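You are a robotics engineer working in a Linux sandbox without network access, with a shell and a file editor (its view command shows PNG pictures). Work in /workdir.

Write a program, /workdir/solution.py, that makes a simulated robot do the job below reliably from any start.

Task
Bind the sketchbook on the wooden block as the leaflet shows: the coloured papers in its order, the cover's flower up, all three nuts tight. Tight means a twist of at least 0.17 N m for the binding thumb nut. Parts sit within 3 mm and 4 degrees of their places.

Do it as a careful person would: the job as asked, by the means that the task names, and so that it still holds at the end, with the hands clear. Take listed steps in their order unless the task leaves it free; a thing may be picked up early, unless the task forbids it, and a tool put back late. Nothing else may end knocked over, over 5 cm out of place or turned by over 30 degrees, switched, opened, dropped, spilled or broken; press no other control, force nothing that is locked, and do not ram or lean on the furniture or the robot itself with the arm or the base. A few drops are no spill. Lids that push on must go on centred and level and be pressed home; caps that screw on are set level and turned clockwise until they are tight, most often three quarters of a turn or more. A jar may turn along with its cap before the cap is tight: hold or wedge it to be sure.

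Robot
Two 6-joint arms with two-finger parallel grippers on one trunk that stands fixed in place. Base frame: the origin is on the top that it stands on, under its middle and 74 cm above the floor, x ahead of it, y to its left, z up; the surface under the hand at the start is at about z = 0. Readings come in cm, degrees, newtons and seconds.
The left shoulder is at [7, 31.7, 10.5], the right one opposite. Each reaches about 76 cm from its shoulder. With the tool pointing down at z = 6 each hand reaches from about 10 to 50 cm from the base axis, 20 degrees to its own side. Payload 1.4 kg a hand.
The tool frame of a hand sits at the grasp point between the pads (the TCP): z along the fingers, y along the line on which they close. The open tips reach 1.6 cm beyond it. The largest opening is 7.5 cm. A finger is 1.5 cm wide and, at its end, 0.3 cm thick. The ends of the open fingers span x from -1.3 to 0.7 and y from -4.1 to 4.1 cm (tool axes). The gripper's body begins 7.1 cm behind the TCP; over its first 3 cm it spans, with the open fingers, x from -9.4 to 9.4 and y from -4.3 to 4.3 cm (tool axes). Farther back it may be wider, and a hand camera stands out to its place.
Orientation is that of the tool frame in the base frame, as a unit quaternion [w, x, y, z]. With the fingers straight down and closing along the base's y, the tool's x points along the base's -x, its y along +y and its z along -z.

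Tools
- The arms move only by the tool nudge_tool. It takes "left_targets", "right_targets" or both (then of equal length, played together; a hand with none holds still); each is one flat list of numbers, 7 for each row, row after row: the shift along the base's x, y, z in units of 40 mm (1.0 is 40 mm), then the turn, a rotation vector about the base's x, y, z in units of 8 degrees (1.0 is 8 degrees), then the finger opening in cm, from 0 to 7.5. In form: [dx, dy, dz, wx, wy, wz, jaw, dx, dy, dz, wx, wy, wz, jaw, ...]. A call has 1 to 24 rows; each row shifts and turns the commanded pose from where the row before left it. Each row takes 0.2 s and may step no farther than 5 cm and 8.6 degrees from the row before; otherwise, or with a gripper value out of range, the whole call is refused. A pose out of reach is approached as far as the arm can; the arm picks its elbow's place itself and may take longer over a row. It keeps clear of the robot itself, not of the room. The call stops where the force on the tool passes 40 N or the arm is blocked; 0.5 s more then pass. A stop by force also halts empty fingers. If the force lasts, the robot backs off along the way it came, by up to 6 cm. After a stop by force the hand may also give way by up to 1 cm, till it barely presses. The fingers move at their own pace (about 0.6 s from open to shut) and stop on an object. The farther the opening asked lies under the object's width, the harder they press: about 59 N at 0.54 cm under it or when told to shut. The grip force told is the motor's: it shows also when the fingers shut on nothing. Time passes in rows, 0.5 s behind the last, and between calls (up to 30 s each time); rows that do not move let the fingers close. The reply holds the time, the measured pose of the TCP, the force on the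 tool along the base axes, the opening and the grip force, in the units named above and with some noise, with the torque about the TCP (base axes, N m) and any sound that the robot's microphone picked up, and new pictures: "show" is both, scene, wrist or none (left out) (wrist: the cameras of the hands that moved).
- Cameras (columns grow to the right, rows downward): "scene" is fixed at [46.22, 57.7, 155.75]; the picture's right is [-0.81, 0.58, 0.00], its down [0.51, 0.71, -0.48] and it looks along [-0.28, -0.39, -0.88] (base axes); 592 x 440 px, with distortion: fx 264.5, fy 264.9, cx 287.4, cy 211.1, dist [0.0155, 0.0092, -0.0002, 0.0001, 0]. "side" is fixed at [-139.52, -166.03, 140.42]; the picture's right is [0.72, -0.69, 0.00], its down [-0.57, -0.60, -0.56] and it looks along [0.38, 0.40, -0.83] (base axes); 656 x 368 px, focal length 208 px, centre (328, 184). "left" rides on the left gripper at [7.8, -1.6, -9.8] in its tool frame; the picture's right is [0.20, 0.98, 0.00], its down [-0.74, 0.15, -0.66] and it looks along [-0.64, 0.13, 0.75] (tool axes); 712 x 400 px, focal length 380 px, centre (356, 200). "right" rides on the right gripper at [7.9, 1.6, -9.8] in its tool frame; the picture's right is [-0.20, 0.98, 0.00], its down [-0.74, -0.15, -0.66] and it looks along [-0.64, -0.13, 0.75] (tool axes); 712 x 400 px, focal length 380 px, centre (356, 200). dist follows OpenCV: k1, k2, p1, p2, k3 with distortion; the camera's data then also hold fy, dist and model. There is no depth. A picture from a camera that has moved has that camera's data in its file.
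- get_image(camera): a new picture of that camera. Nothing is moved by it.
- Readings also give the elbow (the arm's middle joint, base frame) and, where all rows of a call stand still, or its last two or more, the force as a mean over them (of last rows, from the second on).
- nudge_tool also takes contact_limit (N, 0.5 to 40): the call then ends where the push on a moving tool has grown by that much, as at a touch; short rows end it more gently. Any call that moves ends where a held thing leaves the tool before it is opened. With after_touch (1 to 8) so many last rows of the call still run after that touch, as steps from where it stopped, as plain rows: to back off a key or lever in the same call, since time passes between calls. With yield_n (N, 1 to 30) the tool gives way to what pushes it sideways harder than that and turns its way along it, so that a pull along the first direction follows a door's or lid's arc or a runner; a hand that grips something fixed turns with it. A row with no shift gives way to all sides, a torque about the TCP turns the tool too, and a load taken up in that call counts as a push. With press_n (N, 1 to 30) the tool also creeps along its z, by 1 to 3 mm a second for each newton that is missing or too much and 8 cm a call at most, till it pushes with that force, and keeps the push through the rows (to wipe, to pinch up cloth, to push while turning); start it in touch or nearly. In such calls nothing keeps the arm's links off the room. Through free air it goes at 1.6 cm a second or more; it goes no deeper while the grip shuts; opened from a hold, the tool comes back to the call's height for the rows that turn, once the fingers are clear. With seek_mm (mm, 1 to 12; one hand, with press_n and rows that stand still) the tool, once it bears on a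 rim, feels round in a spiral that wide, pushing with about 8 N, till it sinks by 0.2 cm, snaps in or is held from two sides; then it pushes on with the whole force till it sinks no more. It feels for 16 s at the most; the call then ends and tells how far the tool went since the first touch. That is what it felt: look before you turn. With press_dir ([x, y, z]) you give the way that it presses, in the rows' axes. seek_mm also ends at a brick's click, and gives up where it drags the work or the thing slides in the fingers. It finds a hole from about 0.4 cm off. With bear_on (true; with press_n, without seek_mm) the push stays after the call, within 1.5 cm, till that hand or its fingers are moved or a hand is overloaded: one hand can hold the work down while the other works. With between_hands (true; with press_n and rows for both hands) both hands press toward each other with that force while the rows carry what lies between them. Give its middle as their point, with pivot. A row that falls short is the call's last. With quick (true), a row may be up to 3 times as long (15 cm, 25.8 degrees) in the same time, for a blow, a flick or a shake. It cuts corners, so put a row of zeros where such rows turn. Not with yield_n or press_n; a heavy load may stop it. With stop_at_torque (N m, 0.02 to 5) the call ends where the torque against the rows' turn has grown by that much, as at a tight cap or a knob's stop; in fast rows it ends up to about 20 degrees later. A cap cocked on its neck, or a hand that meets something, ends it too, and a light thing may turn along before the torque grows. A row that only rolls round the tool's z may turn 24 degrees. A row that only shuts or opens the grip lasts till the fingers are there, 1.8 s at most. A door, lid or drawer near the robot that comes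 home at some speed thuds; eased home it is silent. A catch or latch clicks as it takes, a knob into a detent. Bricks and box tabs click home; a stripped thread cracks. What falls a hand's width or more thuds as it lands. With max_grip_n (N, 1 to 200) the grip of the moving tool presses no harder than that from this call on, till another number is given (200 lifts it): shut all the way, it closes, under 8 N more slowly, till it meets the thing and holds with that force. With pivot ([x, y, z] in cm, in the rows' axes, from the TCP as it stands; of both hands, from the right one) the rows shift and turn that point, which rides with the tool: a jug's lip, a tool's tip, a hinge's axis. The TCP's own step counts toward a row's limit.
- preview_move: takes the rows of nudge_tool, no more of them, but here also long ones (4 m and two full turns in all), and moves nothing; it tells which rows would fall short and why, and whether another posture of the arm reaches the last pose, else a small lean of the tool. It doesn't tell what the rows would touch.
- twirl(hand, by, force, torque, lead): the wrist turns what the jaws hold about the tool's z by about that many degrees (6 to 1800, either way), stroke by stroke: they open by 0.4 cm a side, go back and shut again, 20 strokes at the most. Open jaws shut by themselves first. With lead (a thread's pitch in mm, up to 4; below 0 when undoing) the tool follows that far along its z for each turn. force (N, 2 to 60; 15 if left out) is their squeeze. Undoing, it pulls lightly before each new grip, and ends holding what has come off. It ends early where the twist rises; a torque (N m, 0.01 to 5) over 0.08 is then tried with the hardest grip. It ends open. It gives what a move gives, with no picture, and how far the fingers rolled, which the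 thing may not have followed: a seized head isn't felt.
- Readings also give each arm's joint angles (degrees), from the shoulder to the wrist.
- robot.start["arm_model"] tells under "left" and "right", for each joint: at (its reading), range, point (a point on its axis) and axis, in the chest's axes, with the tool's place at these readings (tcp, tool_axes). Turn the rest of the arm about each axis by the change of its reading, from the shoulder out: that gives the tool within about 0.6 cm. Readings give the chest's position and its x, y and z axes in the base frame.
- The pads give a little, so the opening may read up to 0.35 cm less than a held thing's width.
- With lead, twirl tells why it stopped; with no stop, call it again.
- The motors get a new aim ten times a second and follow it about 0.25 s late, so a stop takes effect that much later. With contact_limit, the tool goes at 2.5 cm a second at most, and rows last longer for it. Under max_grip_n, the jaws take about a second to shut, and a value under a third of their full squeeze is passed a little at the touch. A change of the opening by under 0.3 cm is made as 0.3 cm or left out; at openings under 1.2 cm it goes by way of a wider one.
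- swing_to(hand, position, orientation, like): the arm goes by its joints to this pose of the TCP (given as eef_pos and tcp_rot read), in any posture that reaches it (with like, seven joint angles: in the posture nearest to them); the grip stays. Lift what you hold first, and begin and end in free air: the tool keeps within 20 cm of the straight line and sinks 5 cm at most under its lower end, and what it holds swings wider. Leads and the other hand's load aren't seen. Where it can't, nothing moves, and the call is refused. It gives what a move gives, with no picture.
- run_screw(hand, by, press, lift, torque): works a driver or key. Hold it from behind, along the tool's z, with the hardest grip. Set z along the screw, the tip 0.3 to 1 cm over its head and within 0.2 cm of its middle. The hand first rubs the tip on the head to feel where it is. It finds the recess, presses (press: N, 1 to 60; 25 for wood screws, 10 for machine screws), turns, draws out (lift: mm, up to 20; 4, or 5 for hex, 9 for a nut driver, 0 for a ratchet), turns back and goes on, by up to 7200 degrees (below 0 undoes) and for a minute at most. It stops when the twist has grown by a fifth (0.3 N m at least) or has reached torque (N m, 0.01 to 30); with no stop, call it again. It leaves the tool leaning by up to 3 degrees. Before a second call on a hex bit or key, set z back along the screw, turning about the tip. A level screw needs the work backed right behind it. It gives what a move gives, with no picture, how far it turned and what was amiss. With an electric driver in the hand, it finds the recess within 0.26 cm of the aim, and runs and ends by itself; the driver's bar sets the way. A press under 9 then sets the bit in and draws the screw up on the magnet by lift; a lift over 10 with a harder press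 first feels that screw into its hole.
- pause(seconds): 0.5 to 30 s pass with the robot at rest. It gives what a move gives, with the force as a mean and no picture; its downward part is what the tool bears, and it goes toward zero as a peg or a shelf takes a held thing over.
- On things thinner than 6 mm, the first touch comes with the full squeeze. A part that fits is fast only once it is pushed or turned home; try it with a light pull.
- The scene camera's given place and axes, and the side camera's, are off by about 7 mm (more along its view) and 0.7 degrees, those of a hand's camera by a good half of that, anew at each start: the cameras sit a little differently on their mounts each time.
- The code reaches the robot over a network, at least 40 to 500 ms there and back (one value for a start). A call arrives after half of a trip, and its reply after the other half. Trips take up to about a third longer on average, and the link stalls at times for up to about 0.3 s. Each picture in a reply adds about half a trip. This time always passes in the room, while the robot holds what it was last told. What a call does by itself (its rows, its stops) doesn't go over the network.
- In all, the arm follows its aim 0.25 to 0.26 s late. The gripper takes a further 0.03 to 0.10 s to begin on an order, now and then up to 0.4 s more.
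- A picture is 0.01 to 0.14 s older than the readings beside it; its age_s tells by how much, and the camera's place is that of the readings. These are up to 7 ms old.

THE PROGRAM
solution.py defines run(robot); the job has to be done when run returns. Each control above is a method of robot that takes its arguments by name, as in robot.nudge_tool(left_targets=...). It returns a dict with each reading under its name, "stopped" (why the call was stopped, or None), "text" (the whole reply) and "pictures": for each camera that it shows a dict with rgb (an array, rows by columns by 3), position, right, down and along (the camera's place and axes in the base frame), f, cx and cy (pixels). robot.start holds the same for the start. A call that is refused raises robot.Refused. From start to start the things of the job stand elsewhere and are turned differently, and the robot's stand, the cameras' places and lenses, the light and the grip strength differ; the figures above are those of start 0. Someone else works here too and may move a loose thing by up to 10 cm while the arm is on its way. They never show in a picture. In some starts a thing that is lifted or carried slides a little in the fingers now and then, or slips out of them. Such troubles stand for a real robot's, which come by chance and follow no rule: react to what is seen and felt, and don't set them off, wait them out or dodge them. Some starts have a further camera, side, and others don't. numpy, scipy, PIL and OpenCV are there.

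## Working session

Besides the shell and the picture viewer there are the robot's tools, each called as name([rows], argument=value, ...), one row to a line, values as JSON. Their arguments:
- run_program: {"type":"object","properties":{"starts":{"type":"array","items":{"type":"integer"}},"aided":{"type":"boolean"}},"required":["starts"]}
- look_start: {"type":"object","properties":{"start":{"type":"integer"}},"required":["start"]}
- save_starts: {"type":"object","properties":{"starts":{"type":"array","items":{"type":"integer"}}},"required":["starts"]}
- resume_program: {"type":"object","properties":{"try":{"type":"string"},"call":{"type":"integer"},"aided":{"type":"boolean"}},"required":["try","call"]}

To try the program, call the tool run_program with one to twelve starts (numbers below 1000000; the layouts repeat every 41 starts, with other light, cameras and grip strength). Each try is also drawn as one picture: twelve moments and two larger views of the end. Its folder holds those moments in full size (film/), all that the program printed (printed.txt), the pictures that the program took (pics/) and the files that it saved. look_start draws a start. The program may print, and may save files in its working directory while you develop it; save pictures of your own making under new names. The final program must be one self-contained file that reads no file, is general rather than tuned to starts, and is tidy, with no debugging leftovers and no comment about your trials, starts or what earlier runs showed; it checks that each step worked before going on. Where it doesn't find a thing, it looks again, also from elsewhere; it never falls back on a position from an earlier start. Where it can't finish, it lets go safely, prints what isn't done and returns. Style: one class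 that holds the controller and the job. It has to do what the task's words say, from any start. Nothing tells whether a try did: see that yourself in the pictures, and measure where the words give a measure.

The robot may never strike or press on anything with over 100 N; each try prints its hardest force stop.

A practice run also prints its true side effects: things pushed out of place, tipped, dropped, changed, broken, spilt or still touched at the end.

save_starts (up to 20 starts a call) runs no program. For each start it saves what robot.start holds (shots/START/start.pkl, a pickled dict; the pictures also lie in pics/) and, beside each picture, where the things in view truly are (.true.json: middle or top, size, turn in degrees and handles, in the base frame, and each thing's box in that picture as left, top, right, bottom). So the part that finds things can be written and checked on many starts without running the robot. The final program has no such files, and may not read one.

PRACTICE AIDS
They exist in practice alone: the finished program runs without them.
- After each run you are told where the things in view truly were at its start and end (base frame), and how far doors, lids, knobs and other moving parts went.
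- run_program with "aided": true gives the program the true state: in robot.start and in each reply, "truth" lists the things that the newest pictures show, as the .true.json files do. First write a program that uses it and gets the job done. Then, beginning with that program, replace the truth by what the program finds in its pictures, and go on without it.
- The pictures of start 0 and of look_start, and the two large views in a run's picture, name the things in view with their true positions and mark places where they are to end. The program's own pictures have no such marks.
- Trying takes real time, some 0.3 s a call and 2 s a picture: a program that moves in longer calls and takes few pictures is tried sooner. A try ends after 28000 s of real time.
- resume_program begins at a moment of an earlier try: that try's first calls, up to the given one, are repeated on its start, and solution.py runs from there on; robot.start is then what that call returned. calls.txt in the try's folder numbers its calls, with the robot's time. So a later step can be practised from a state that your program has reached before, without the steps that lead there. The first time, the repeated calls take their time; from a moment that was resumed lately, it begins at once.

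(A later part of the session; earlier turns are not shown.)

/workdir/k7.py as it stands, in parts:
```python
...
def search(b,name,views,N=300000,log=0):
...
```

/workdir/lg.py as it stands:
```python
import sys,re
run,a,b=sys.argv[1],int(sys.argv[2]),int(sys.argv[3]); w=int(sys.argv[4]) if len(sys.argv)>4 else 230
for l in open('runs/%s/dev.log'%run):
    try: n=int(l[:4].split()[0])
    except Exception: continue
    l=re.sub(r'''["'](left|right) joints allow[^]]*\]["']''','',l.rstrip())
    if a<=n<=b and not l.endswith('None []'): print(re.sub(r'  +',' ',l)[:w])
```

```bash
cd /workdir && python3 lg.py 022_start94 272 290 200; echo; python3 lg.py 022_start94 750 768 200; echo;  python3 lg.py 022_start97 180 192 200; grep -n "def fit_pose" -A62 src/b_vision.py
```

```text
272 sight yellow paper 0.99 186 at [-2.11 -0.12 11.11 | -0.22 1.81 0.17] d [0.02 -0.01 -0.08 | -0.09 -0.11 -0.02] truth [-2.1 -0.1 11. ] y90 t178
273 step right [-0.00 0.03 0.15 | 0.15 0.05 -0.12] went [-0.06 0.02 0.03 | 0.00 -0.00 0.00] F[-0. 0. 1.] T[-0.11 0. -0.02] w0.42
274 sight yellow paper 0.98 185 at [-2.10 -0.11 11.13 | -0.25 1.79 0.15] d [0.07 -0.01 -0.00 | -0.03 -0.02 -0.01] truth [-2.1 -0.1 11.1] y90 t178
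275 step right [-0.00 0.03 0.13 | 0.17 0.07 -0.11] went [0.03 0.01 0.11 | 0.63 0.07 0.06] F[-0. 1. 1.] T[-0.1 0.01 -0.01] w0.42
276 sight yellow paper 0.98 184 at [-2.09 -0.10 11.27 | 0.46 1.83 0.17] d [-0.02 -0.01 -0.03 | 0.07 -0.03 -0.06] truth [-2.1 0. 11.2] y90 t178
277 line right [-7.23 -5.41 10.52] err [0.02 0.09 0.59 | 0.32 0.04 0.16] F[-1. -3. 0.] T[-0.07 0.02 -0.03] w0.42 room 23
278 sight yellow paper 0.99 186 at [-2.05 -0.00 10.94 | 0.42 1.79 0.11] d [0.04 -0.02 0.14 | 0.09 -0.12 -0.07] truth [-2. 0.1 10.9] y90 t178
279 step right [-0.04 -0.08 -0.00 | -0.00 0.00 -0.09] went [-0.10 -0.03 -0.11 | 0.00 -0.00 0.00] F[0. 0. 0.] T[-0.06 0.02 -0.04] w0.42
281 sight yellow paper 0.99 187 at [-1.98 -0.03 10.85 | 0.47 1.82 0.08] d [0.20 -0.08 -0.08 | -0.08 0.12 -0.03] truth [-2. 0. 10.8] y90 t178
282 step right [-0.12 -0.05 -0.00 | -0.00 0.00 -0.06] went [-0.10 -0.03 -0.16 | -0.32 0.10 -0.06] F[-0. -2. -0.] T[-0.02 0. 0.02] w0.42
284 sight yellow paper 1.00 189 at [-2.04 -0.13 10.97 | 0.36 1.83 -0.07] d [0.04 -0.00 0.06 | -0.11 0.01 -0.01] truth [-2. -0.1 10.9] y90 t178
284 TROUBLE the yellow paper did not slip into its place
285 step right [0.00 0.00 3.50 | 0.00 0.00 0.00] went [0.04 -0.09 3.13 | -0.26 0.17 0.00] F[ 1. 0. -1.] T[-0.03 -0.01 0. ] w0.42
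285 route right 1 vias to [ 41. -0. 113. -11. -5. 92.] 0.2s
286 route left 0 vias to [ 27. 1. 87. 67. -22. -105.] 0.0s
288 jaws left 7.5 F[2. 0. 2.] T[-0.03 -0.03 -0.02] w7.47 g 0.0
289 locate left 0.91 575 [0.11 -0.01 0.03 | -0.04 0.06 0.16]
289 sight bar 0.99 68 at [2.72 -0.09 5.88 | 0.00 0.00 -0.16] d [0.02 -0.09 0.00 | 0.00 0.00 -0.16] truth [ 2.7 -0.1 8. ] y90 t0
289 route right 1 vias to [ 73. 46. 89. -41. -50. 95.] 0.1s

750 locate left 0.70 435 [-0.03 0.05 0.06 | -0.10 -0.01 0.04]
750 sight nut 2 0.97 37 at [2.54 -5.39 11.66 | 0.14 0.25 40.04] d [-0.01 -0.03 -0.00 | 0.01 0.02 -0.00] truth [ 2.7 0.1 10.5] y135 t0 [ 2.6 -5.3 11.5] y-26 t1 [ 3.1 13.1 1.5] y-167 t0
751 step left [0.10 0.03 -0.06 | -0.03 -0.19 -0.03] went [0.11 0.03 -0.01 | -0.10 -0.05 -0.02] F[-3. 0. -1.] T[-0.01 0.02 0.05] w2.17
752 locate left 0.70 437 [-0.00 -0.02 0.03 | -0.02 0.00 -0.09]
752 sight nut 2 1.00 38 at [2.65 -5.40 11.72 | -0.00 0.23 39.94] d [-0.01 -0.00 0.03 | -0.00 -0.02 0.00] truth [ 2.7 0.1 10.5] y135 t0 [ 2.7 -5.3 11.5] y-26 t1 [ 3.1 13.1 1.5] y-167 t0
753 line left [ 2.41 -5.68 11.81] err [0.03 0.11 0.61 | -0.12 -0.68 0.09] F[ 0. -2. 14.] T[0.02 0.02 0.05] w2.17 room 17
754 locate left 0.71 413 [0.03 -0.03 -0.06 | 0.14 -0.21 -0.12]
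754 sight nut 2 0.92 35 at [2.80 -5.28 11.30 | -0.33 -0.84 39.97] d [-0.01 -0.01 0.01 | -0.05 0.00 -0.00] truth [ 2.7 0.1 10.5] y135 t0 [ 2.8 -5.3 11.2] y-26 t1 [ 3.1 13.1 1.5] y-167 t0
755 step left [-0.11 -0.07 -0.00 | 0.00 0.00 0.03] went [-0.01 -0.05 0.01 | 0.07 -0.47 -0.00] F[ 1. -0. 13.] T[0.01 0.01 0. ] w2.17
757 locate left 0.73 427 [0.02 -0.03 0.04 | 0.03 0.07 0.02]
757 sight nut 2 0.95 36 at [2.82 -5.35 11.35 | 0.05 -1.30 39.83] d [0.00 -0.03 -0.00 | -0.07 0.02 -0.00] truth [ 2.7 0.1 10.5] y135 t0 [ 2.8 -5.3 11.2] y-26 t2 [ 3.1 13.1 1.5] y-167 t0
758 step left [-0.14 0.00 -0.00 | -0.00 0.00 0.17] went [-0.01 0.03 -0.00 | -0.10 -0.41 0.05] F[ 2. -2. 13.] T[ 0.03 -0.01 -0.02] w2.17
760 locate left 0.72 419 [0.02 0.02 -0.03 | 0.04 -0.00 -0.00]
760 sight nut 2 0.95 36 at [2.85 -5.31 11.32 | 0.06 -1.29 39.82] d [-0.02 -0.01 0.00 | -0.03 0.02 -0.00] truth [ 2.8 0.1 10.5] y135 t0 [ 2.9 -5.3 11.2] y-26 t2 [ 3.1 13.1 1.5] y-167 t0
760 TROUBLE the nut 2 did not slip into its place
761 step left [0.00 0.00 3.50 | 0.00 0.00 0.00] went [-0.04 0.06 2.92 | 0.01 0.25 0.14] F[-3. 1. -1.] T[-0.01 0.01 0. ] w2.17
761 route left 0 vias to [ -4. 23. 72. 76. 14. -44.] 0.0s
763 locate left 0.73 500 [0.00 0.04 0.08 | -0.15 0.05 -0.16]
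763 sight nut 2 0.97 37 at [2.66 -5.10 13.40 | 0.01 0.17 40.09] d [0.02 0.06 -0.01 | -0.10 -0.07 0.00] truth [ 2.8 0.1 10.5] y135 t0 [ 2.7 -5.1 13.2] y-26 t2 [ 3.1 13.1 1.5] y-167 t0
764 step left [0.03 -0.24 -1.22 | 0.05 -0.18 -0.09] went [-0.02 -0.23 -1.39 | 0.04 0.29 -0.22] F[ 2. -0. 2.] T[0.01 0.03 0.03] w2.17
765 locate left 0.70 449 [-0.06 0.01 -0.02 | 0.07 -0.05 0.10]
765 sight nut 2 1.00 38 at [2.60 -5.33 12.02 | 0.06 0.33 39.97] d [0.04 -0.02 0.02 | -0.12 -0.07 0.00] truth [ 2.8 0.1 10.5] y135 t0 [ 2.7 -5.2 11.8] y-26 t2 [ 3.1 13.1 1.5] y-167 t0
766 step left [0.06 -0.02 0.11 | 0.04 -0.24 0.02] went [0.08 -0.02 0.09 | -0.07 -0.39 -0.16] F[ 3. -0. 0.] T[0.02 0. 0. ] w2.17
767 locate left 0.70 450 [-0.01 0.02 0.01 | -0.07 0.00 0.03]
767 sight nut 2 0.97 37 at [2.65 -5.33 12.09 | -0.11 0.03 39.84] d [-0.03 0.01 -0.01 | 0.08 0.05 -0.00] truth [ 2.8 0.1 10.5] y135 t0 [ 2.8 -5.2 11.8] y-26 t2 [ 3.1 13.1 1.5] y-167 t0
768 locate left 0.70 450 [0.00 -0.02 -0.01 | 0.02 0.01 0.00]
768 sight nut 2 0.97 37 at [2.65 -5.34 12.08 | -0.10 0.04 39.84] d [0.00 0.00 -0.00 | -0.01 0.01 -0.00] truth [ 2.8 0.1 10.5] y135 t0 [ 2.8 -5.2 11.8] y-26 t2 [ 3.1 13.1 1.5] y-167 t0

180 step right [-0.06 -0.03 0.16 | -0.24 -0.04 0.19] went [-0.09 -0.07 -0.15 | -0.30 0.13 0.30] F[ 1. 2. -0.] T[-0.07 0.04 -0.04] w0.22
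181 sight back cover 0.93 175 at [-2.03 -0.07 10.81 | 0.24 2.25 0.37] d [0.02 -0.01 -0.03 | 0.21 0.20 -0.02] truth [-2. -0.1 10.8] y-90 t2
182 step right [-0.01 0.02 0.41 | -0.25 -0.35 -0.02] went [-0.09 0.04 0.39 | -0.04 -0.39 0.01] F[-1. 1. 0.] T[0.01 0.04 0.02] w0.22
183 sight back cover 0.90 171 at [-2.04 -0.04 11.17 | -0.11 1.88 0.47] d [0.08 -0.01 -0.07 | -0.30 0.01 0.10] truth [-2. 0. 11.1] y-90 t2
184 line right [-7.41 -5.4 10.49] err [-0.09 -0.04 0.68 | 0.21 -0.12 0.17] F[-0. -1. 1.] T[-0.06 0.05 -0.01] w0.22 room 23
185 sight back cover 0.93 175 at [-2.11 -0.09 10.98 | 0.48 1.50 0.50] d [0.03 -0.02 0.18 | 0.28 -0.24 -0.05] truth [-2.1 -0.1 11. ] y-89 t2
186 step right [0.07 0.05 -0.00 | -0.00 0.00 -0.12] went [0.05 0.04 -0.11 | -0.00 0.00 -0.00] F[-0. -2. -1.] T[0. 0.05 0.02] w0.22
188 sight back cover 0.93 174 at [-2.09 -0.04 10.84 | 0.68 1.47 0.48] d [-0.14 0.04 -0.07 | -0.05 0.04 0.10] truth [-2.1 0. 10.8] y-90 t2
189 step right [0.06 -0.00 -0.00 | -0.00 0.00 -0.10] went [-0.00 0.00 0.01 | 0.00 -0.00 0.00] F[-0. -1. -0.] T[-0.03 0. -0.01] w0.22
191 sight back cover 0.95 180 at [-1.91 0.06 11.17 | 1.02 1.39 0.61] d [0.10 -0.03 0.09 | -0.02 -0.04 -0.10] truth [-1.9 0.1 11.1] y-89 t2
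191 TROUBLE the back cover did not slip into its place
192 step right [0.00 0.00 3.50 | 0.00 0.00 0.00] went [-0.14 -0.00 2.91 | -0.38 0.17 0.12] F[-1. 1. 0.] T[0. 0.04 0.01] w0.22
192 route right 1 vias to [ 44. -2. 113. -13. -10. 93.] 0.5s
266:def fit_pose(views, shape, expected, doubt, others=(), pivot=(0, 0, 0), step=0.4, tries=0,
267-             reaches=(6, 4, 3, 2)):
268-    """Fits a shape's pose to the edges in the views.
269-
270-    doubt is the spread or covariance of the expected pose, in the shape's axes and about the pivot.
271-    Gives the pose, its information matrix, and the number and share of edge points that matched.
272-    """
273-    covariance = np.diag(doubt ** 2) if doubt.ndim == 1 else doubt
274-    pivot, others, prior = np.array(pivot, float), list(others), inverse(covariance)
275-    pose = search_pose(views, shape, expected, covariance, others, pivot, step, tries) if tries else expected
276-    for reach in reaches:
277-        matches = []
278-        for view in views:
279-            points, directions = seen_edges(view, shape, pose, others, step)
280-            if len(points):
281-                spots, normals, _ = edge_geometry(view, pose, points, directions, pivot)
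282-                offsets, weights = nearby_edges(view, spots, normals, reach)
283-                matches.append((view, points, directions, spots, normals, offsets, weights))
284-        if not matches:
285-            return SimpleNamespace(pose=pose, information=np.zeros((6, 6)), matched=0, share=0)
286-        for round_ in range(6):
287-            scale = max(0.5, reach / (1.5 + 0.7 * round_))
288-            information, pull, trust = np.zeros((6, 6)), np.zeros(6), []
289-            for view, points, directions, spots, normals, offsets, weights in matches:
290-                now, _, slope = edge_geometry(view, pose, points, directions, pivot)
291-                misses = offsets - ((now - spots) * normals).sum(1)[:, None]
292-                votes = weights * np.exp(-0.5 * (misses / scale) ** 2)
293-                votes /= votes.sum(1)[:, None] + 0.1
294-                information += slope.T @ (slope * votes.sum(1)[:, None]) / scale ** 2
295-                pull += slope.T @ (votes * misses).sum(1) / scale ** 2
296-                trust.append(votes.sum(1))
297-            moved = gap(np.eye(4), shift(*-pivot) @ inverse(expected) @ pose @ shift(*pivot))
298-            worth = 1 / (1 + sum(part.sum() for part in trust) / INDEPENDENT_EDGES)
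299-            pose = pose @ about(pivot, np.linalg.solve(worth * information + prior, worth * pull - prior @ moved))
300-    good = np.concatenate(trust) > 0.5
301-    return SimpleNamespace(pose=pose, information=information, matched=good.sum(), share=good.mean())
302-
303-
```

```bash
cd /workdir && python3 lg.py 022_start94 738 750 200; ls runs/022_start94/ov | grep -E "^07[3-5]"; python3 - <<'E'
import cv2,glob,numpy as np
fs=sorted(f for f in glob.glob('/workdir/runs/022_start94/ov/07[45]*nut_2.jpg'))
ims=[cv2.imread(f)[250:700,450:1050] for f in (fs[0],fs[1],fs[-5],fs[-3])]
print([f[-14:] for f in fs])
cv2.imwrite('/workdir/t.png',np.vstack([np.hstack(ims[:2]),np.hstack(ims[2:])]))
E
```

```text
739 line left [-25.94 3.78 1.78] err [-0.03 0.11 0.02 | 0.11 -0.18 0.25] F[ 0. 0. -0.] T[0.01 0.01 0.05] w3.95 room 24
740 jaws left 0 F[-0. -0. 0.] T[0. 0. 0.01] w2.17 g 25.7
741 step left [0.00 0.00 4.00 | 0.00 0.00 0.00] went [0.06 0.05 4.00 | -0.03 0.02 0.25] F[-0. -1. -2.] T[ 0. -0.01 -0.04] w2.17
741 route left 0 vias to [ -3. 22. 73. 76. 12. -44.] 0.1s
743 locate left 0.72 491 [0.03 0.02 -0.02 | -0.09 -0.01 -0.02]
743 sight nut 2 0.95 36 at [2.67 -5.48 13.20 | -1.00 0.22 39.28] d [-0.12 0.09 0.11 | -0.35 -0.06 0.00] truth [ 2.7 0.1 10.5] y135 t0 [ 2.7 -5.5 13.1] y-27 t1 [ 3.1 13.1 1.5] y-167 t0
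744 step left [0.02 0.11 -1.00 | 1.03 0.08 0.68] went [-0.11 0.14 -1.03 | 1.18 0.45 1.00] F[2. 0. 2.] T[-0.01 0.01 0. ] w2.17
745 locate left 0.70 466 [-0.05 -0.02 0.06 | -0.01 0.05 0.01]
745 sight nut 2 0.97 37 at [2.47 -5.38 12.21 | -0.20 0.30 40.29] d [-0.01 -0.05 -0.01 | -0.45 -0.16 0.00] truth [ 2.7 0.1 10.5] y135 t0 [ 2.5 -5.3 12.1] y-26 t1 [ 3.1 13.1 1.5] y-167 t0
746 step left [0.15 0.02 -0.02 | 0.19 -0.14 -0.21] went [0.08 0.00 -0.02 | -0.03 -0.26 0.08] F[ 0. 0. -1.] T[0. 0.03 0. ] w2.17
747 locate left 0.69 456 [-0.03 -0.02 0.02 | -0.04 -0.03 -0.04]
747 sight nut 2 0.97 37 at [2.54 -5.37 12.21 | -0.45 0.29 40.33] d [0.01 0.04 0.00 | -0.16 0.19 -0.00] truth [ 2.7 0.1 10.5] y135 t0 [ 2.6 -5.3 12.1] y-26 t1 [ 3.1 13.1 1.5] y-167 t0
748 locate left 0.68 454 [0.06 0.00 -0.06 | 0.07 0.01 0.07]
748 sight nut 2 1.00 38 at [2.58 -5.35 12.16 | -0.42 0.29 40.39] d [-0.00 -0.00 0.00 | -0.04 -0.00 0.00] truth [ 2.7 0.1 10.5] y135 t0 [ 2.6 -5.3 12.1] y-26 t1 [ 3.1 13.1 1.5] y-167 t0
749 step left [0.10 -0.01 -0.57 | 0.48 -0.12 -0.40] went [-0.00 -0.05 -0.55 | 0.61 0.15 -0.39] F[3. 0. 1.] T[-0.04 -0.02 -0.01] w2.17
750 locate left 0.70 435 [-0.03 0.05 0.06 | -0.10 -0.01 0.04]
750 sight nut 2 0.97 37 at [2.54 -5.39 11.66 | 0.14 0.25 40.04] d [-0.01 -0.03 -0.00 | 0.01 0.02 -0.00] truth [ 2.7 0.1 10.5] y135 t0 [ 2.6 -5.3 11.5] y-26 t1 [ 3.1 13.1 1.5] y-167 t0
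0732_nut_2.jpg
0735_nut_2.jpg
0743_nut_2.jpg
0745_nut_2.jpg
0747_nut_2.jpg
0748_nut_2.jpg
0750_nut_2.jpg
0752_nut_2.jpg
0754_nut_2.jpg
0757_nut_2.jpg
['0743_nut_2.jpg', '0745_nut_2.jpg', '0747_nut_2.jpg', '0748_nut_2.jpg', '0750_nut_2.jpg', '0752_nut_2.jpg', '0754_nut_2.jpg', '0757_nut_2.jpg']
```

View /workdir/t.png

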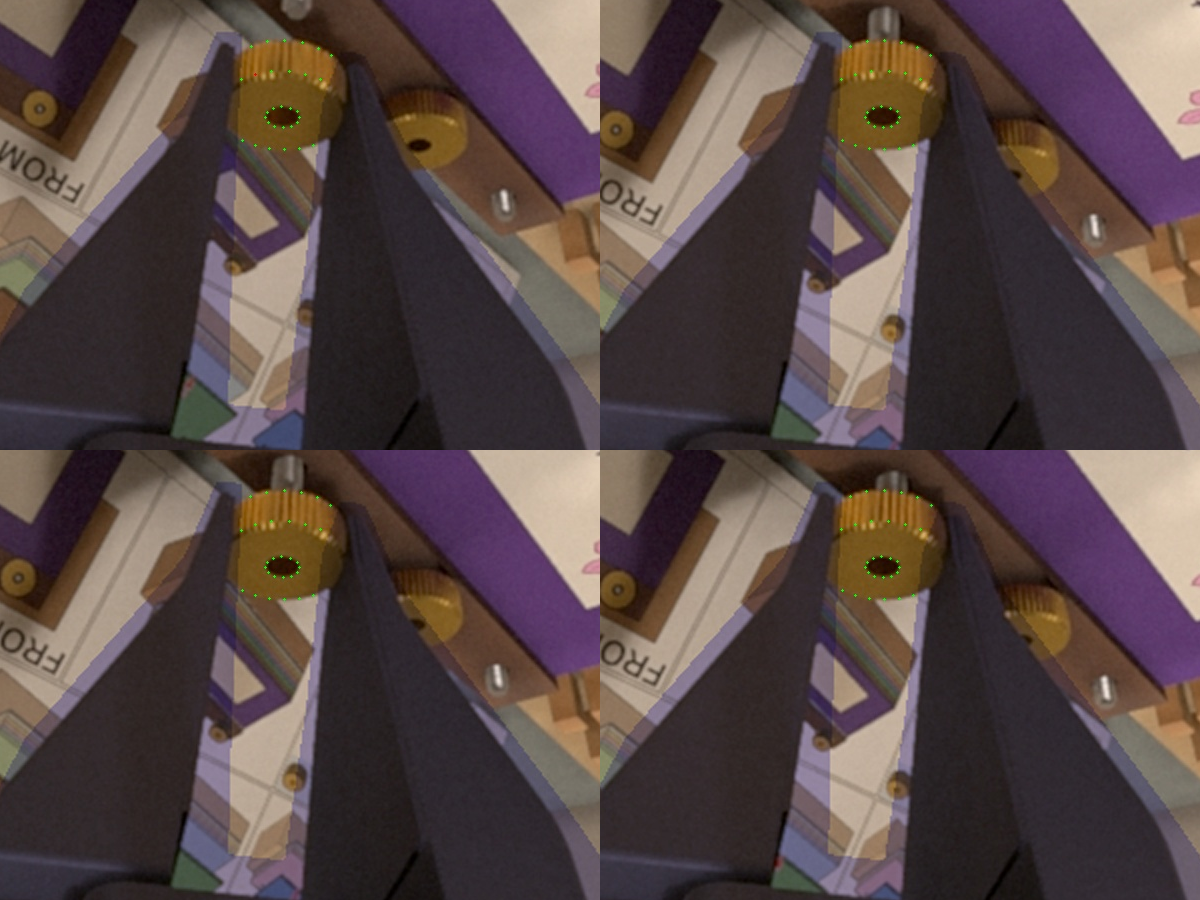

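```bash
cd /workdir && for s in 94 97 98 99 101 103 104 105; do echo == $s; grep -a -E "sight (bar|strip)" runs/022_start$s/dev.log | tail -2 | cut -c1-170;  grep -a -B6 "MARK nut" runs/022_start$s/dev.log | grep -a "sight nut" | sed 's/ d \[[^]]*\]//' | cut -c1-190; done
```

```text
== 94
608 sight bar 1.00 69 at [2.66 -0.15 5.88 | 0.00 -0.00 0.29] d [-0.04 -0.15 0.00 | 0.00 -0.00 0.29] truth [ 2.7 -0.1  8. ] y90 t0
608 sight strip 0.92 210 at [2.67 -0.21 9.80 | 0.16 -0.01 0.53] d [0.00 -0.05 0.05 | 0.16 -0.01 0.22] truth [ 2.7 -0.1  9.7] y90 t0
663 sight nut 1 1.00 39 at [2.61 -0.16 10.90 | -0.16 -0.06 40.39] truth [ 2.7  0.  10.8] y-163 t0 [ 3.1 13.1  1.5] y-167 t0
666 sight nut 1 0.91 108 at [2.68 -0.14 10.87 | 0.03 -0.16 40.00] truth [ 2.7  0.  10.8] y98 t0 [ 3.1 13.1  1.5] y-167 t0
772 sight nut 2 1.00 38 at [2.72 -5.26 10.96 | 0.09 -0.17 40.17] truth [ 2.8  0.  10.5] y136 t0 [ 2.8 -5.2 10.9] y-27 t0 [ 3.1 13.1  1.5] y-167 t0
775 sight nut 2 0.94 112 at [2.80 -5.28 10.86 | -0.13 0.05 40.00] truth [ 2.8  0.  10.5] y136 t0 [ 2.8 -5.2 10.9] y-126 t0 [ 3.1 13.1  1.5] y-167 t0
898 sight nut 3 1.00 39 at [2.76 5.15 10.93 | -0.07 -0.27 40.13] truth [ 2.8  0.  10.5] y136 t0 [ 2.8  5.2 10.9] y-117 t0
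901 sight nut 3 0.86 91 at [2.77 5.16 10.94 | 0.15 -0.57 40.00] truth [ 2.8  0.  10.5] y136 t0 [ 2.8 -5.2 10.5] y151 t0 [ 2.8  5.2 10.9] y143 t0
== 97
596 sight bar 1.00 69 at [2.69 -0.11 5.88 | 0.00 -0.00 0.22] d [-0.01 -0.11 0.00 | 0.00 -0.00 0.22] truth [ 2.6 -0.1  8. ] y-90 t0
596 sight strip 0.96 219 at [2.66 -0.07 9.81 | -0.10 -0.06 -0.13] d [-0.02 0.03 0.06 | -0.10 -0.06 -0.21] truth [2.6 0.  9.7] y90 t0
627 sight nut 1 0.98 41 at [2.70 -0.11 10.89 | -0.05 -0.23 40.02] truth [ 2.6  0.  10.8] y-109 t0
630 sight nut 1 0.97 115 at [2.70 -0.10 10.87 | -0.28 0.27 40.00] truth [ 2.7  0.  10.8] y150 t0
734 sight nut 2 1.00 44 at [2.73 -5.26 10.95 | -0.16 -0.09 40.12] truth [ 2.8 -0.1 10.5] y-143 t0 [ 2.7 -5.3 10.9] y124 t0
737 sight nut 2 0.99 118 at [2.76 -5.27 10.90 | -0.08 0.25 40.00] truth [ 2.8 -0.1 10.5] y-143 t0 [ 2.7 -5.3 10.9] y24 t0
830 sight nut 3 1.00 45 at [2.80 5.13 10.88 | 0.00 -0.06 40.31] truth [ 2.8  5.1 10.9] y41 t0 [ 2.8 -0.1 10.5] y-143 t0
833 sight nut 3 0.97 115 at [2.70 5.06 11.01 | 0.33 -0.02 40.00] truth [ 2.8  5.1 10.9] y-58 t0 [ 2.8 -0.1 10.5] y-143 t0 [ 2.8 -5.3 10.5] y-47 t0
== 98
487 sight bar 1.00 69 at [2.69 -0.08 5.88 | 0.00 -0.00 0.23] d [-0.01 -0.08 0.00 | 0.00 -0.00 0.23] truth [ 2.7 -0.1  8. ] y-90 t0
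487 sight strip 0.95 161 at [2.65 0.01 9.85 | -0.06 0.03 -0.12] d [-0.03 0.08 0.10 | -0.06 0.03 -0.32] truth [2.6 0.  9.7] y90 t0
516 sight nut 1 1.00 41 at [2.67 -0.12 10.95 | -0.08 0.02 40.01] truth [-16.2  -4.    1.5] y151 t0 [ 2.7 -0.1 10.8] y0 t0
519 sight nut 1 0.96 107 at [2.73 -0.08 10.87 | -0.29 -0.29 40.00] truth [-16.2  -4.    1.5] y151 t0 [ 2.7 -0.1 10.8] y-100 t0
607 sight nut 2 1.00 39 at [2.72 -5.31 10.96 | 0.15 -0.09 39.93] truth [ 2.7 -5.2 10.9] y-71 t0 [ 2.7  0.  10.5] y-60 t0
610 sight nut 2 0.98 106 at [2.73 -5.24 10.95 | -0.08 -0.17 40.00] truth [ 2.7 -5.3 10.9] y-171 t0 [ 2.7 -0.1 10.5] y-60 t0
706 sight nut 3 1.00 42 at [2.74 5.12 10.95 | -0.12 -0.07 40.06] truth [ 2.7  5.2 10.9] y-57 t0 [ 2.6 -5.2 10.5] y112 t0 [ 2.7  0.  10.5] y-59 t0
709 sight nut 3 0.95 99 at [2.68 5.15 11.03 | 0.19 0.04 40.00] truth [ 2.7  5.2 10.9] y-157 t0 [ 2.6 -5.2 10.5] y112 t0 [ 2.7  0.  10.5] y-59 t0
== 99
497 sight bar 1.00 69 at [2.69 -0.07 5.88 | -0.00 0.00 0.37] d [-0.01 -0.07 0.00 | -0.00 0.00 0.37] truth [2.8 0.  8. ] y91 t0
497 sight strip 0.93 214 at [2.74 0.00 9.83 | -0.08 -0.12 0.52] d [0.00 0.06 0.08 | -0.08 -0.12 0.08] truth [2.9 0.  9.7] y91 t0
523 sight nut 1 0.98 42 at [2.71 -0.02 10.86 | -0.06 -0.15 40.21] truth [-22.   13.5   0.8] y168 t22 [ 2.8  0.  10.8] y-70 t0 [-14.    5.9   1.5] y179 t0
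526 sight nut 1 0.97 114 at [2.73 -0.10 10.81 | 0.20 0.11 40.00] truth [-22.   13.5   0.8] y168 t22 [ 2.8  0.  10.8] y-169 t0 [-14.    5.9   1.5] y179 t0
613 sight nut 2 1.00 44 at [2.82 -5.29 10.89 | -0.07 -0.58 40.06] truth [-22.   13.5   0.8] y168 t21 [ 2.9 -0.1 10.5] y-108 t0 [ 2.9 -5.3 10.9] y-123 t0
616 sight nut 2 0.97 109 at [2.80 -5.37 11.01 | 0.18 0.05 40.00] truth [-22.   13.5   0.8] y168 t21 [ 2.9 -0.1 10.5] y-109 t0 [ 2.9 -5.3 10.9] y143 t0
730 sight nut 3 1.00 45 at [2.86 5.14 10.86 | 0.08 -0.39 39.77] truth [ 2.9  5.1 10.9] y177 t1 [ 2.9 -0.1 10.5] y-108 t1 [ 2.9 -5.3 10.5] y49 t1
733 sight nut 3 0.98 103 at [2.69 5.08 10.89 | -0.12 0.19 40.00] truth [ 2.9  5.1 10.9] y78 t0 [ 2.9 -0.1 10.5] y-108 t0 [ 2.9 -5.3 10.5] y49 t0
== 101
485 sight bar 1.00 69 at [2.62 -0.03 5.88 | -0.00 -0.00 0.07] d [-0.08 -0.03 0.00 | -0.00 -0.00 0.07] truth [2.6 0.  8.1] y90 t1
485 sight strip 0.86 146 at [2.65 -0.06 9.75 | 0.13 -0.03 -0.05] d [-0.01 -0.01 -0.00 | 0.13 -0.03 -0.10] truth [ 2.6 -0.1  9.7] y90 t0
508 sight nut 1 1.00 38 at [2.55 -0.11 10.93 | -0.15 -0.24 39.99] truth [ 2.6  0.  10.8] y-26 t0
511 sight nut 1 0.90 103 at [2.65 -0.08 10.81 | -0.55 0.30 40.00] truth [ 2.7  0.  10.8] y-125 t0
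625 sight nut 2 0.97 38 at [2.70 -5.32 11.01 | -0.45 -0.16 40.03] truth [ 2.7  0.  10.5] y-92 t0 [ 2.7 -5.2 10.9] y106 t0
628 sight nut 2 0.92 109 at [2.70 -5.32 10.99 | 0.04 0.43 40.00] truth [ 2.7  0.  10.5] y-92 t0 [ 2.7 -5.2 10.9] y7 t0
730 sight nut 3 1.00 40 at [2.73 5.11 10.96 | -0.34 -0.10 40.12] truth [ 2.7 -0.1 10.5] y-92 t0 [ 2.7  5.1 10.9] y-151 t0
733 sight nut 3 0.92 94 at [2.70 5.17 11.03 | 0.03 0.44 40.00] truth [ 2.7 -0.1 10.5] y-92 t0 [ 2.7 -5.3 10.5] y-89 t0 [ 2.7  5.1 10.9] y108 t0
== 103
555 sight bar 1.00 69 at [2.68 -0.04 5.88 | 0.00 -0.00 0.30] d [-0.02 -0.04 0.00 | 0.00 -0.00 0.30] truth [ 2.7 -0.1  8. ] y90 t1
555 sight strip 0.96 219 at [2.65 -0.09 9.74 | 0.10 -0.07 0.06] d [-0.02 -0.03 -0.01 | 0.10 -0.07 -0.08] truth [ 2.6 -0.1  9.7] y90 t0
588 sight nut 1 1.00 44 at [2.68 -0.04 10.86 | 0.13 0.00 39.87] truth [-13.5   8.6   1.5] y-99 t0 [-25.7  -0.5   0.6] y-152 t0 [ 2.7 -0.1 10.8] y-146 t0
591 sight nut 1 0.97 115 at [2.66 -0.06 10.84 | -0.02 0.52 40.00] truth [-13.5   8.6   1.5] y-99 t0 [-25.7  -0.5   0.6] y-152 t0 [ 2.7  0.  10.8] y115 t0
698 sight nut 2 1.00 41 at [2.67 -5.28 10.94 | -0.49 -0.16 39.83] truth [-13.5   8.6   1.5] y-99 t0 [ 2.7 -5.2 10.9] y19 t0 [ 2.7  0.  10.5] y164 t0
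701 sight nut 2 0.97 115 at [2.71 -5.23 10.87 | -0.17 0.33 40.00] truth [-13.5   8.6   1.5] y-99 t0 [ 2.7 -5.2 10.9] y-81 t0 [ 2.7  0.  10.5] y164 t0
794 sight nut 3 1.00 41 at [2.70 5.12 10.90 | -0.26 -0.07 39.95] truth [ 2.7  5.1 10.9] y-26 t0 [ 2.8 -5.3 10.5] y-147 t0 [ 2.7 -0.1 10.5] y166 t0
797 sight nut 3 0.90 107 at [2.63 5.20 10.89 | -0.11 -0.21 40.00] truth [ 2.7  5.1 10.9] y-126 t0 [ 2.8 -5.3 10.5] y-147 t0 [ 2.7 -0.1 10.5] y166 t0
== 104
541 sight bar 1.00 69 at [2.66 -0.02 5.88 | -0.00 -0.00 0.01] d [-0.04 -0.02 0.00 | -0.00 -0.00 0.01] truth [ 2.6 -0.1  8. ] y90 t0
541 sight strip 0.96 163 at [2.62 -0.01 9.81 | -0.07 -0.06 0.10] d [-0.02 0.02 0.06 | -0.07 -0.06 0.13] truth [2.6 0.  9.7] y90 t0
568 sight nut 1 1.00 42 at [2.67 -0.06 10.92 | 0.16 0.09 40.08] truth [ 6.  35.4  1.5] y4 t0 [-25.1   0.9   0.6] y103 t0 [ 2.7 -0.1 10.8] y48 t0
571 sight nut 1 0.95 113 at [2.70 -0.05 10.82 | -0.30 0.05 40.00] truth [-25.1   0.9   0.6] y103 t0 [ 2.7 -0.1 10.8] y-52 t0
661 sight nut 2 0.98 41 at [2.73 -5.22 10.93 | 0.35 -0.02 40.04] truth [ 6.  35.4  1.5] y4 t0 [ 2.7 -5.3 10.9] y72 t0 [ 2.8 -0.1 10.5] y-6 t0
664 sight nut 2 0.99 117 at [2.73 -5.27 10.84 | 0.24 0.96 40.00] truth [ 2.7 -5.3 10.9] y-27 t0 [ 2.8 -0.1 10.5] y-6 t0
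782 sight nut 3 1.00 40 at [2.73 5.12 10.89 | -0.14 -0.08 39.82] truth [ 2.8  5.1 10.9] y62 t0 [ 2.8 -5.3 10.4] y-127 t0 [ 2.8 -0.1 10.5] y-5 t0
785 sight nut 3 0.96 114 at [2.69 5.15 11.01 | 0.04 -0.26 40.00] truth [ 2.8  5.1 10.9] y-37 t0 [ 2.8 -5.3 10.4] y-127 t0 [ 2.8 -0.1 10.5] y-6 t0
== 105
472 sight bar 1.00 69 at [2.64 -0.03 5.88 | -0.00 -0.00 0.01] d [-0.06 -0.03 0.00 | -0.00 -0.00 0.01] truth [ 2.6 -0.1  8. ] y90 t0
472 sight strip 0.95 217 at [2.66 0.00 9.77 | -0.00 -0.09 0.21] d [-0.01 0.02 0.02 | -0.00 -0.09 0.26] truth [2.7 0.  9.7] y90 t0
497 sight nut 1 1.00 42 at [2.61 -0.07 10.93 | -0.20 -0.20 40.19] truth [-15.3  -6.7   1.5] y-63 t0 [ 2.6 -0.1 10.8] y-22 t0 [ -9.7 -35.9   1.5] y-150 t0
500 sight nut 1 0.97 115 at [2.67 -0.06 10.83 | -0.13 0.09 40.00] truth [-15.3  -6.7   1.5] y-63 t0 [ 2.7 -0.1 10.8] y-121 t0 [ -9.7 -35.9   1.5] y-150 t0
583 sight nut 2 1.00 43 at [2.74 -5.23 10.93 | -0.15 -0.42 40.19] truth [-15.3  -6.7   1.5] y-63 t0 [ 2.7  0.  10.5] y-89 t0 [ 2.7 -5.2 10.9] y29 t0
586 sight nut 2 0.96 114 at [2.77 -5.22 10.89 | -0.10 0.32 40.00] truth [-15.3  -6.7   1.5] y-63 t0 [ 2.7  0.  10.5] y-89 t0 [ 2.7 -5.2 10.9] y-71 t0
679 sight nut 3 1.00 40 at [2.74 5.13 10.88 | -0.24 -0.27 40.16] truth [ 2.7  5.1 10.9] y64 t0 [ 2.7 -0.1 10.5] y-89 t0 [ 2.7 -5.3 10.4] y-174 t0
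682 sight nut 3 0.97 116 at [2.64 5.19 11.06 | -0.06 0.10 40.00] truth [ 2.7  5.1 10.9] y-36 t0 [ 2.7 -0.1 10.5] y-89 t0 [ 2.7 -5.3 10.4] y-174 t0
```

```bash
cd /workdir && cat > s1.py <<'E'
import re,glob,sys
for f in sorted(glob.glob('runs/%s_start*/dev.log'%sys.argv[1])):
    L=[l.rstrip() for l in open(f,errors='ignore')]; out=[]
    for i,l in enumerate(L):
        if re.search(r'step \w+ \[\S+ \S+ -?0\.00 \| -?0\.00 -?0\.00 ',l) and 'sight' in L[i-1]:
            nxt=next(x for x in L[i+1:] if 'sight' in x)
            g=lambda x:re.search(r'sight (.*?) [\d.]+ \d+ at \[(\S+) (\S+) (\S+)',x).groups()
            prev=next(x for x in L[i::-1] if ' line ' in x)
            out.append('%s %s z %s>%s err%s F%s'%(l[:4],g(L[i-1])[0],g(L[i-1])[3],g(nxt)[3],re.search(r'err \[\S+ \S+ (\S+)',prev).group(1),re.search(r'F\[(.*?)\]',prev).group(1).split()[-1]))
    print(f[5:18],out)
E
python3 s1.py 022; grep -a -h -B1 -A0 -E "sight (white|yellow|pink|blue|green|brown) paper" runs/022_start101/dev.log | grep -a -E "line right" | head -20 | cut -c1-150
```

```text
022_start100/ [' 61  bar z 6.33>5.92 err0.53 F16.']
022_start101/ ['201  yellow paper z 10.83>10.34 err0.48 F1.']
022_start102/ []
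022_start103/ ['375  green paper z 11.20>10.34 err0.62 F2.']
022_start104/ []
022_start105/ []
022_start94/d ['279  yellow paper z 10.94>10.85 err0.59 F0.', '282  yellow paper z 10.85>10.97 err0.59 F0.', '311  yellow paper z 10.75>10.44 err0.40 F0.', '463  green paper z 10.91>10.77 err0.41 F-0.', '755  nut 2 z 11.30>11.35 err0.61 F14.', '758  nut 2 z 11.35>11.32 err0.61 F14.', '881  nut 3 z 11.25>11.19 err0.50 F9.', '884  nut 3 z 11.19>11.26 err0.50 F9.']
022_start95/d []
022_start96/d []
022_start97/d ['186  back cover z 10.98>10.84 err0.68 F1.', '189  back cover z 10.84>11.17 err0.68 F1.']
022_start98/d []
022_start99/d ['728  nut 3 z 11.23>10.86 err0.42 F9.']
142  line right [-7.2  -5.7  14.16] err [0.13 -0.05 0.03 | 0.07 -0.22 0.01] F[ 0. -0.  1.] T[-0.08  0.02 -0.01] w0.43 room 23
151  line right [-7.2  -5.62 10.34] err [0.06 -0.05 -0.02 | -0.48 -0.19 0.14] F[-0. -2. -0.] T[-0.08  0.06 -0.03] w0.43 room 24
153  line right [-7.15 -5.53  9.2 ] err [-0.11 0.03 -0.10 | -0.42 -0.06 0.44] F[-1. -2.  0.] T[-0.07  0.05  0.01] w0.43 room 24
155  line right [-7.38 -5.39  8.04] err [0.04 0.05 0.03 | 0.22 -0.21 -0.08] F[-2. -4.  0.] T[-0.1   0.03  0.06] w0.43 room 23
184  line right [-7.28 -5.52 14.1 ] err [0.03 0.01 -0.08 | 0.13 -0.06 0.07] F[-1. -2.  1.] T[-0.07  0.06  0.05] w0.43 room 23
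199  line right [-7.5  -5.35 10.55] err [0.02 0.02 0.48 | 0.66 -0.10 -0.10] F[-0. -2.  1.] T[-0.02  0.   -0.04] w0.43 room 23
204  line right [-7.38 -5.4   9.64] err [-0.05 0.01 0.04 | -0.31 0.06 -0.14] F[-1. -1. -0.] T[-0.08  0.05 -0.02] w0.43 room 23
206  line right [-7.36 -5.42  8.6 ] err [0.05 -0.05 0.10 | -0.13 -0.32 -0.02] F[ 0. -0.  1.] T[-0.09  0.04 -0.04] w0.43 room 23
237  line right [-7.19 -5.55 14.16] err [-0.07 0.02 0.08 | -0.00 -0.03 -0.28] F[-0. -4.  0.] T[-0.07  0.05  0.04] w0.43 room 23
244  line right [-7.18 -5.63 10.5 ] err [-0.02 -0.00 0.08 | 0.68 0.12 0.13] F[-1.  0.  0.] T[-0.06  0.02 -0.04] w0.43 room 23
246  line right [-7.11 -5.59  9.81] err [-0.02 0.04 -0.08 | -0.11 -0.19 -0.15] F[-1. -4.  1.] T[-0.04  0.04  0.  ] w0.43 room 24
248  line right [-7.1  -5.6   9.11] err [0.03 0.02 0.05 | -0.26 -0.23 0.10] F[-1. -0.  1.] T[-0.04  0.02 -0.05] w0.43 room 24
280  line right [-7.27 -5.58 14.19] err [0.01 0.09 0.08 | 0.04 0.07 -0.22] F[ 0. -3. -1.] T[-0.05  0.04  0.02] w0.43 room 23
289  line right [-7.15 -5.6  10.53] err [0.05 0.05 0.06 | 0.08 -0.10 0.02] F[-0. -0.  1.] T[-0.05  0.03  0.  ] w0.43 room 24
291  line right [-7.1  -5.55  9.67] err [-0.03 0.03 0.05 | -0.13 -0.02 0.11] F[-1. -4.  1.] T[-0.02  0.04  0.  ] w0.43 room 23
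324  line right [-7.28 -5.44 14.41] err [-0.02 0.05 -0.10 | 0.03 -0.01 -0.06] F[-0. -3. -0.] T[-0.06  0.    0.05] w0.43 room 21
335  line right [-7.09 -5.62 10.84] err [0.03 0.08 0.18 | 0.48 -0.06 -0.01] F[ 0. -1.  1.] T[-0.06  0.02  0.02] w0.43 room 21
337  line right [-7.11 -5.59 10.1 ] err [-0.06 0.03 0.04 | 0.21 -0.19 0.16] F[-0. -2.  0.] T[-0.02  0.02  0.01] w0.43 room 21
369  line right [-7.3  -5.38 14.92] err [-0.06 0.04 -0.10 | -0.26 -0.02 0.27] F[-0. -4.  0.] T[0.   0.05 0.01] w0.43 room 16
384  line right [-7.19 -5.47 11.34] err [-0.10 0.02 0.22 | 0.10 0.11 0.08] F[-0.  1.  2.] T[-0.06  0.06  0.02] w0.43 room 16
```

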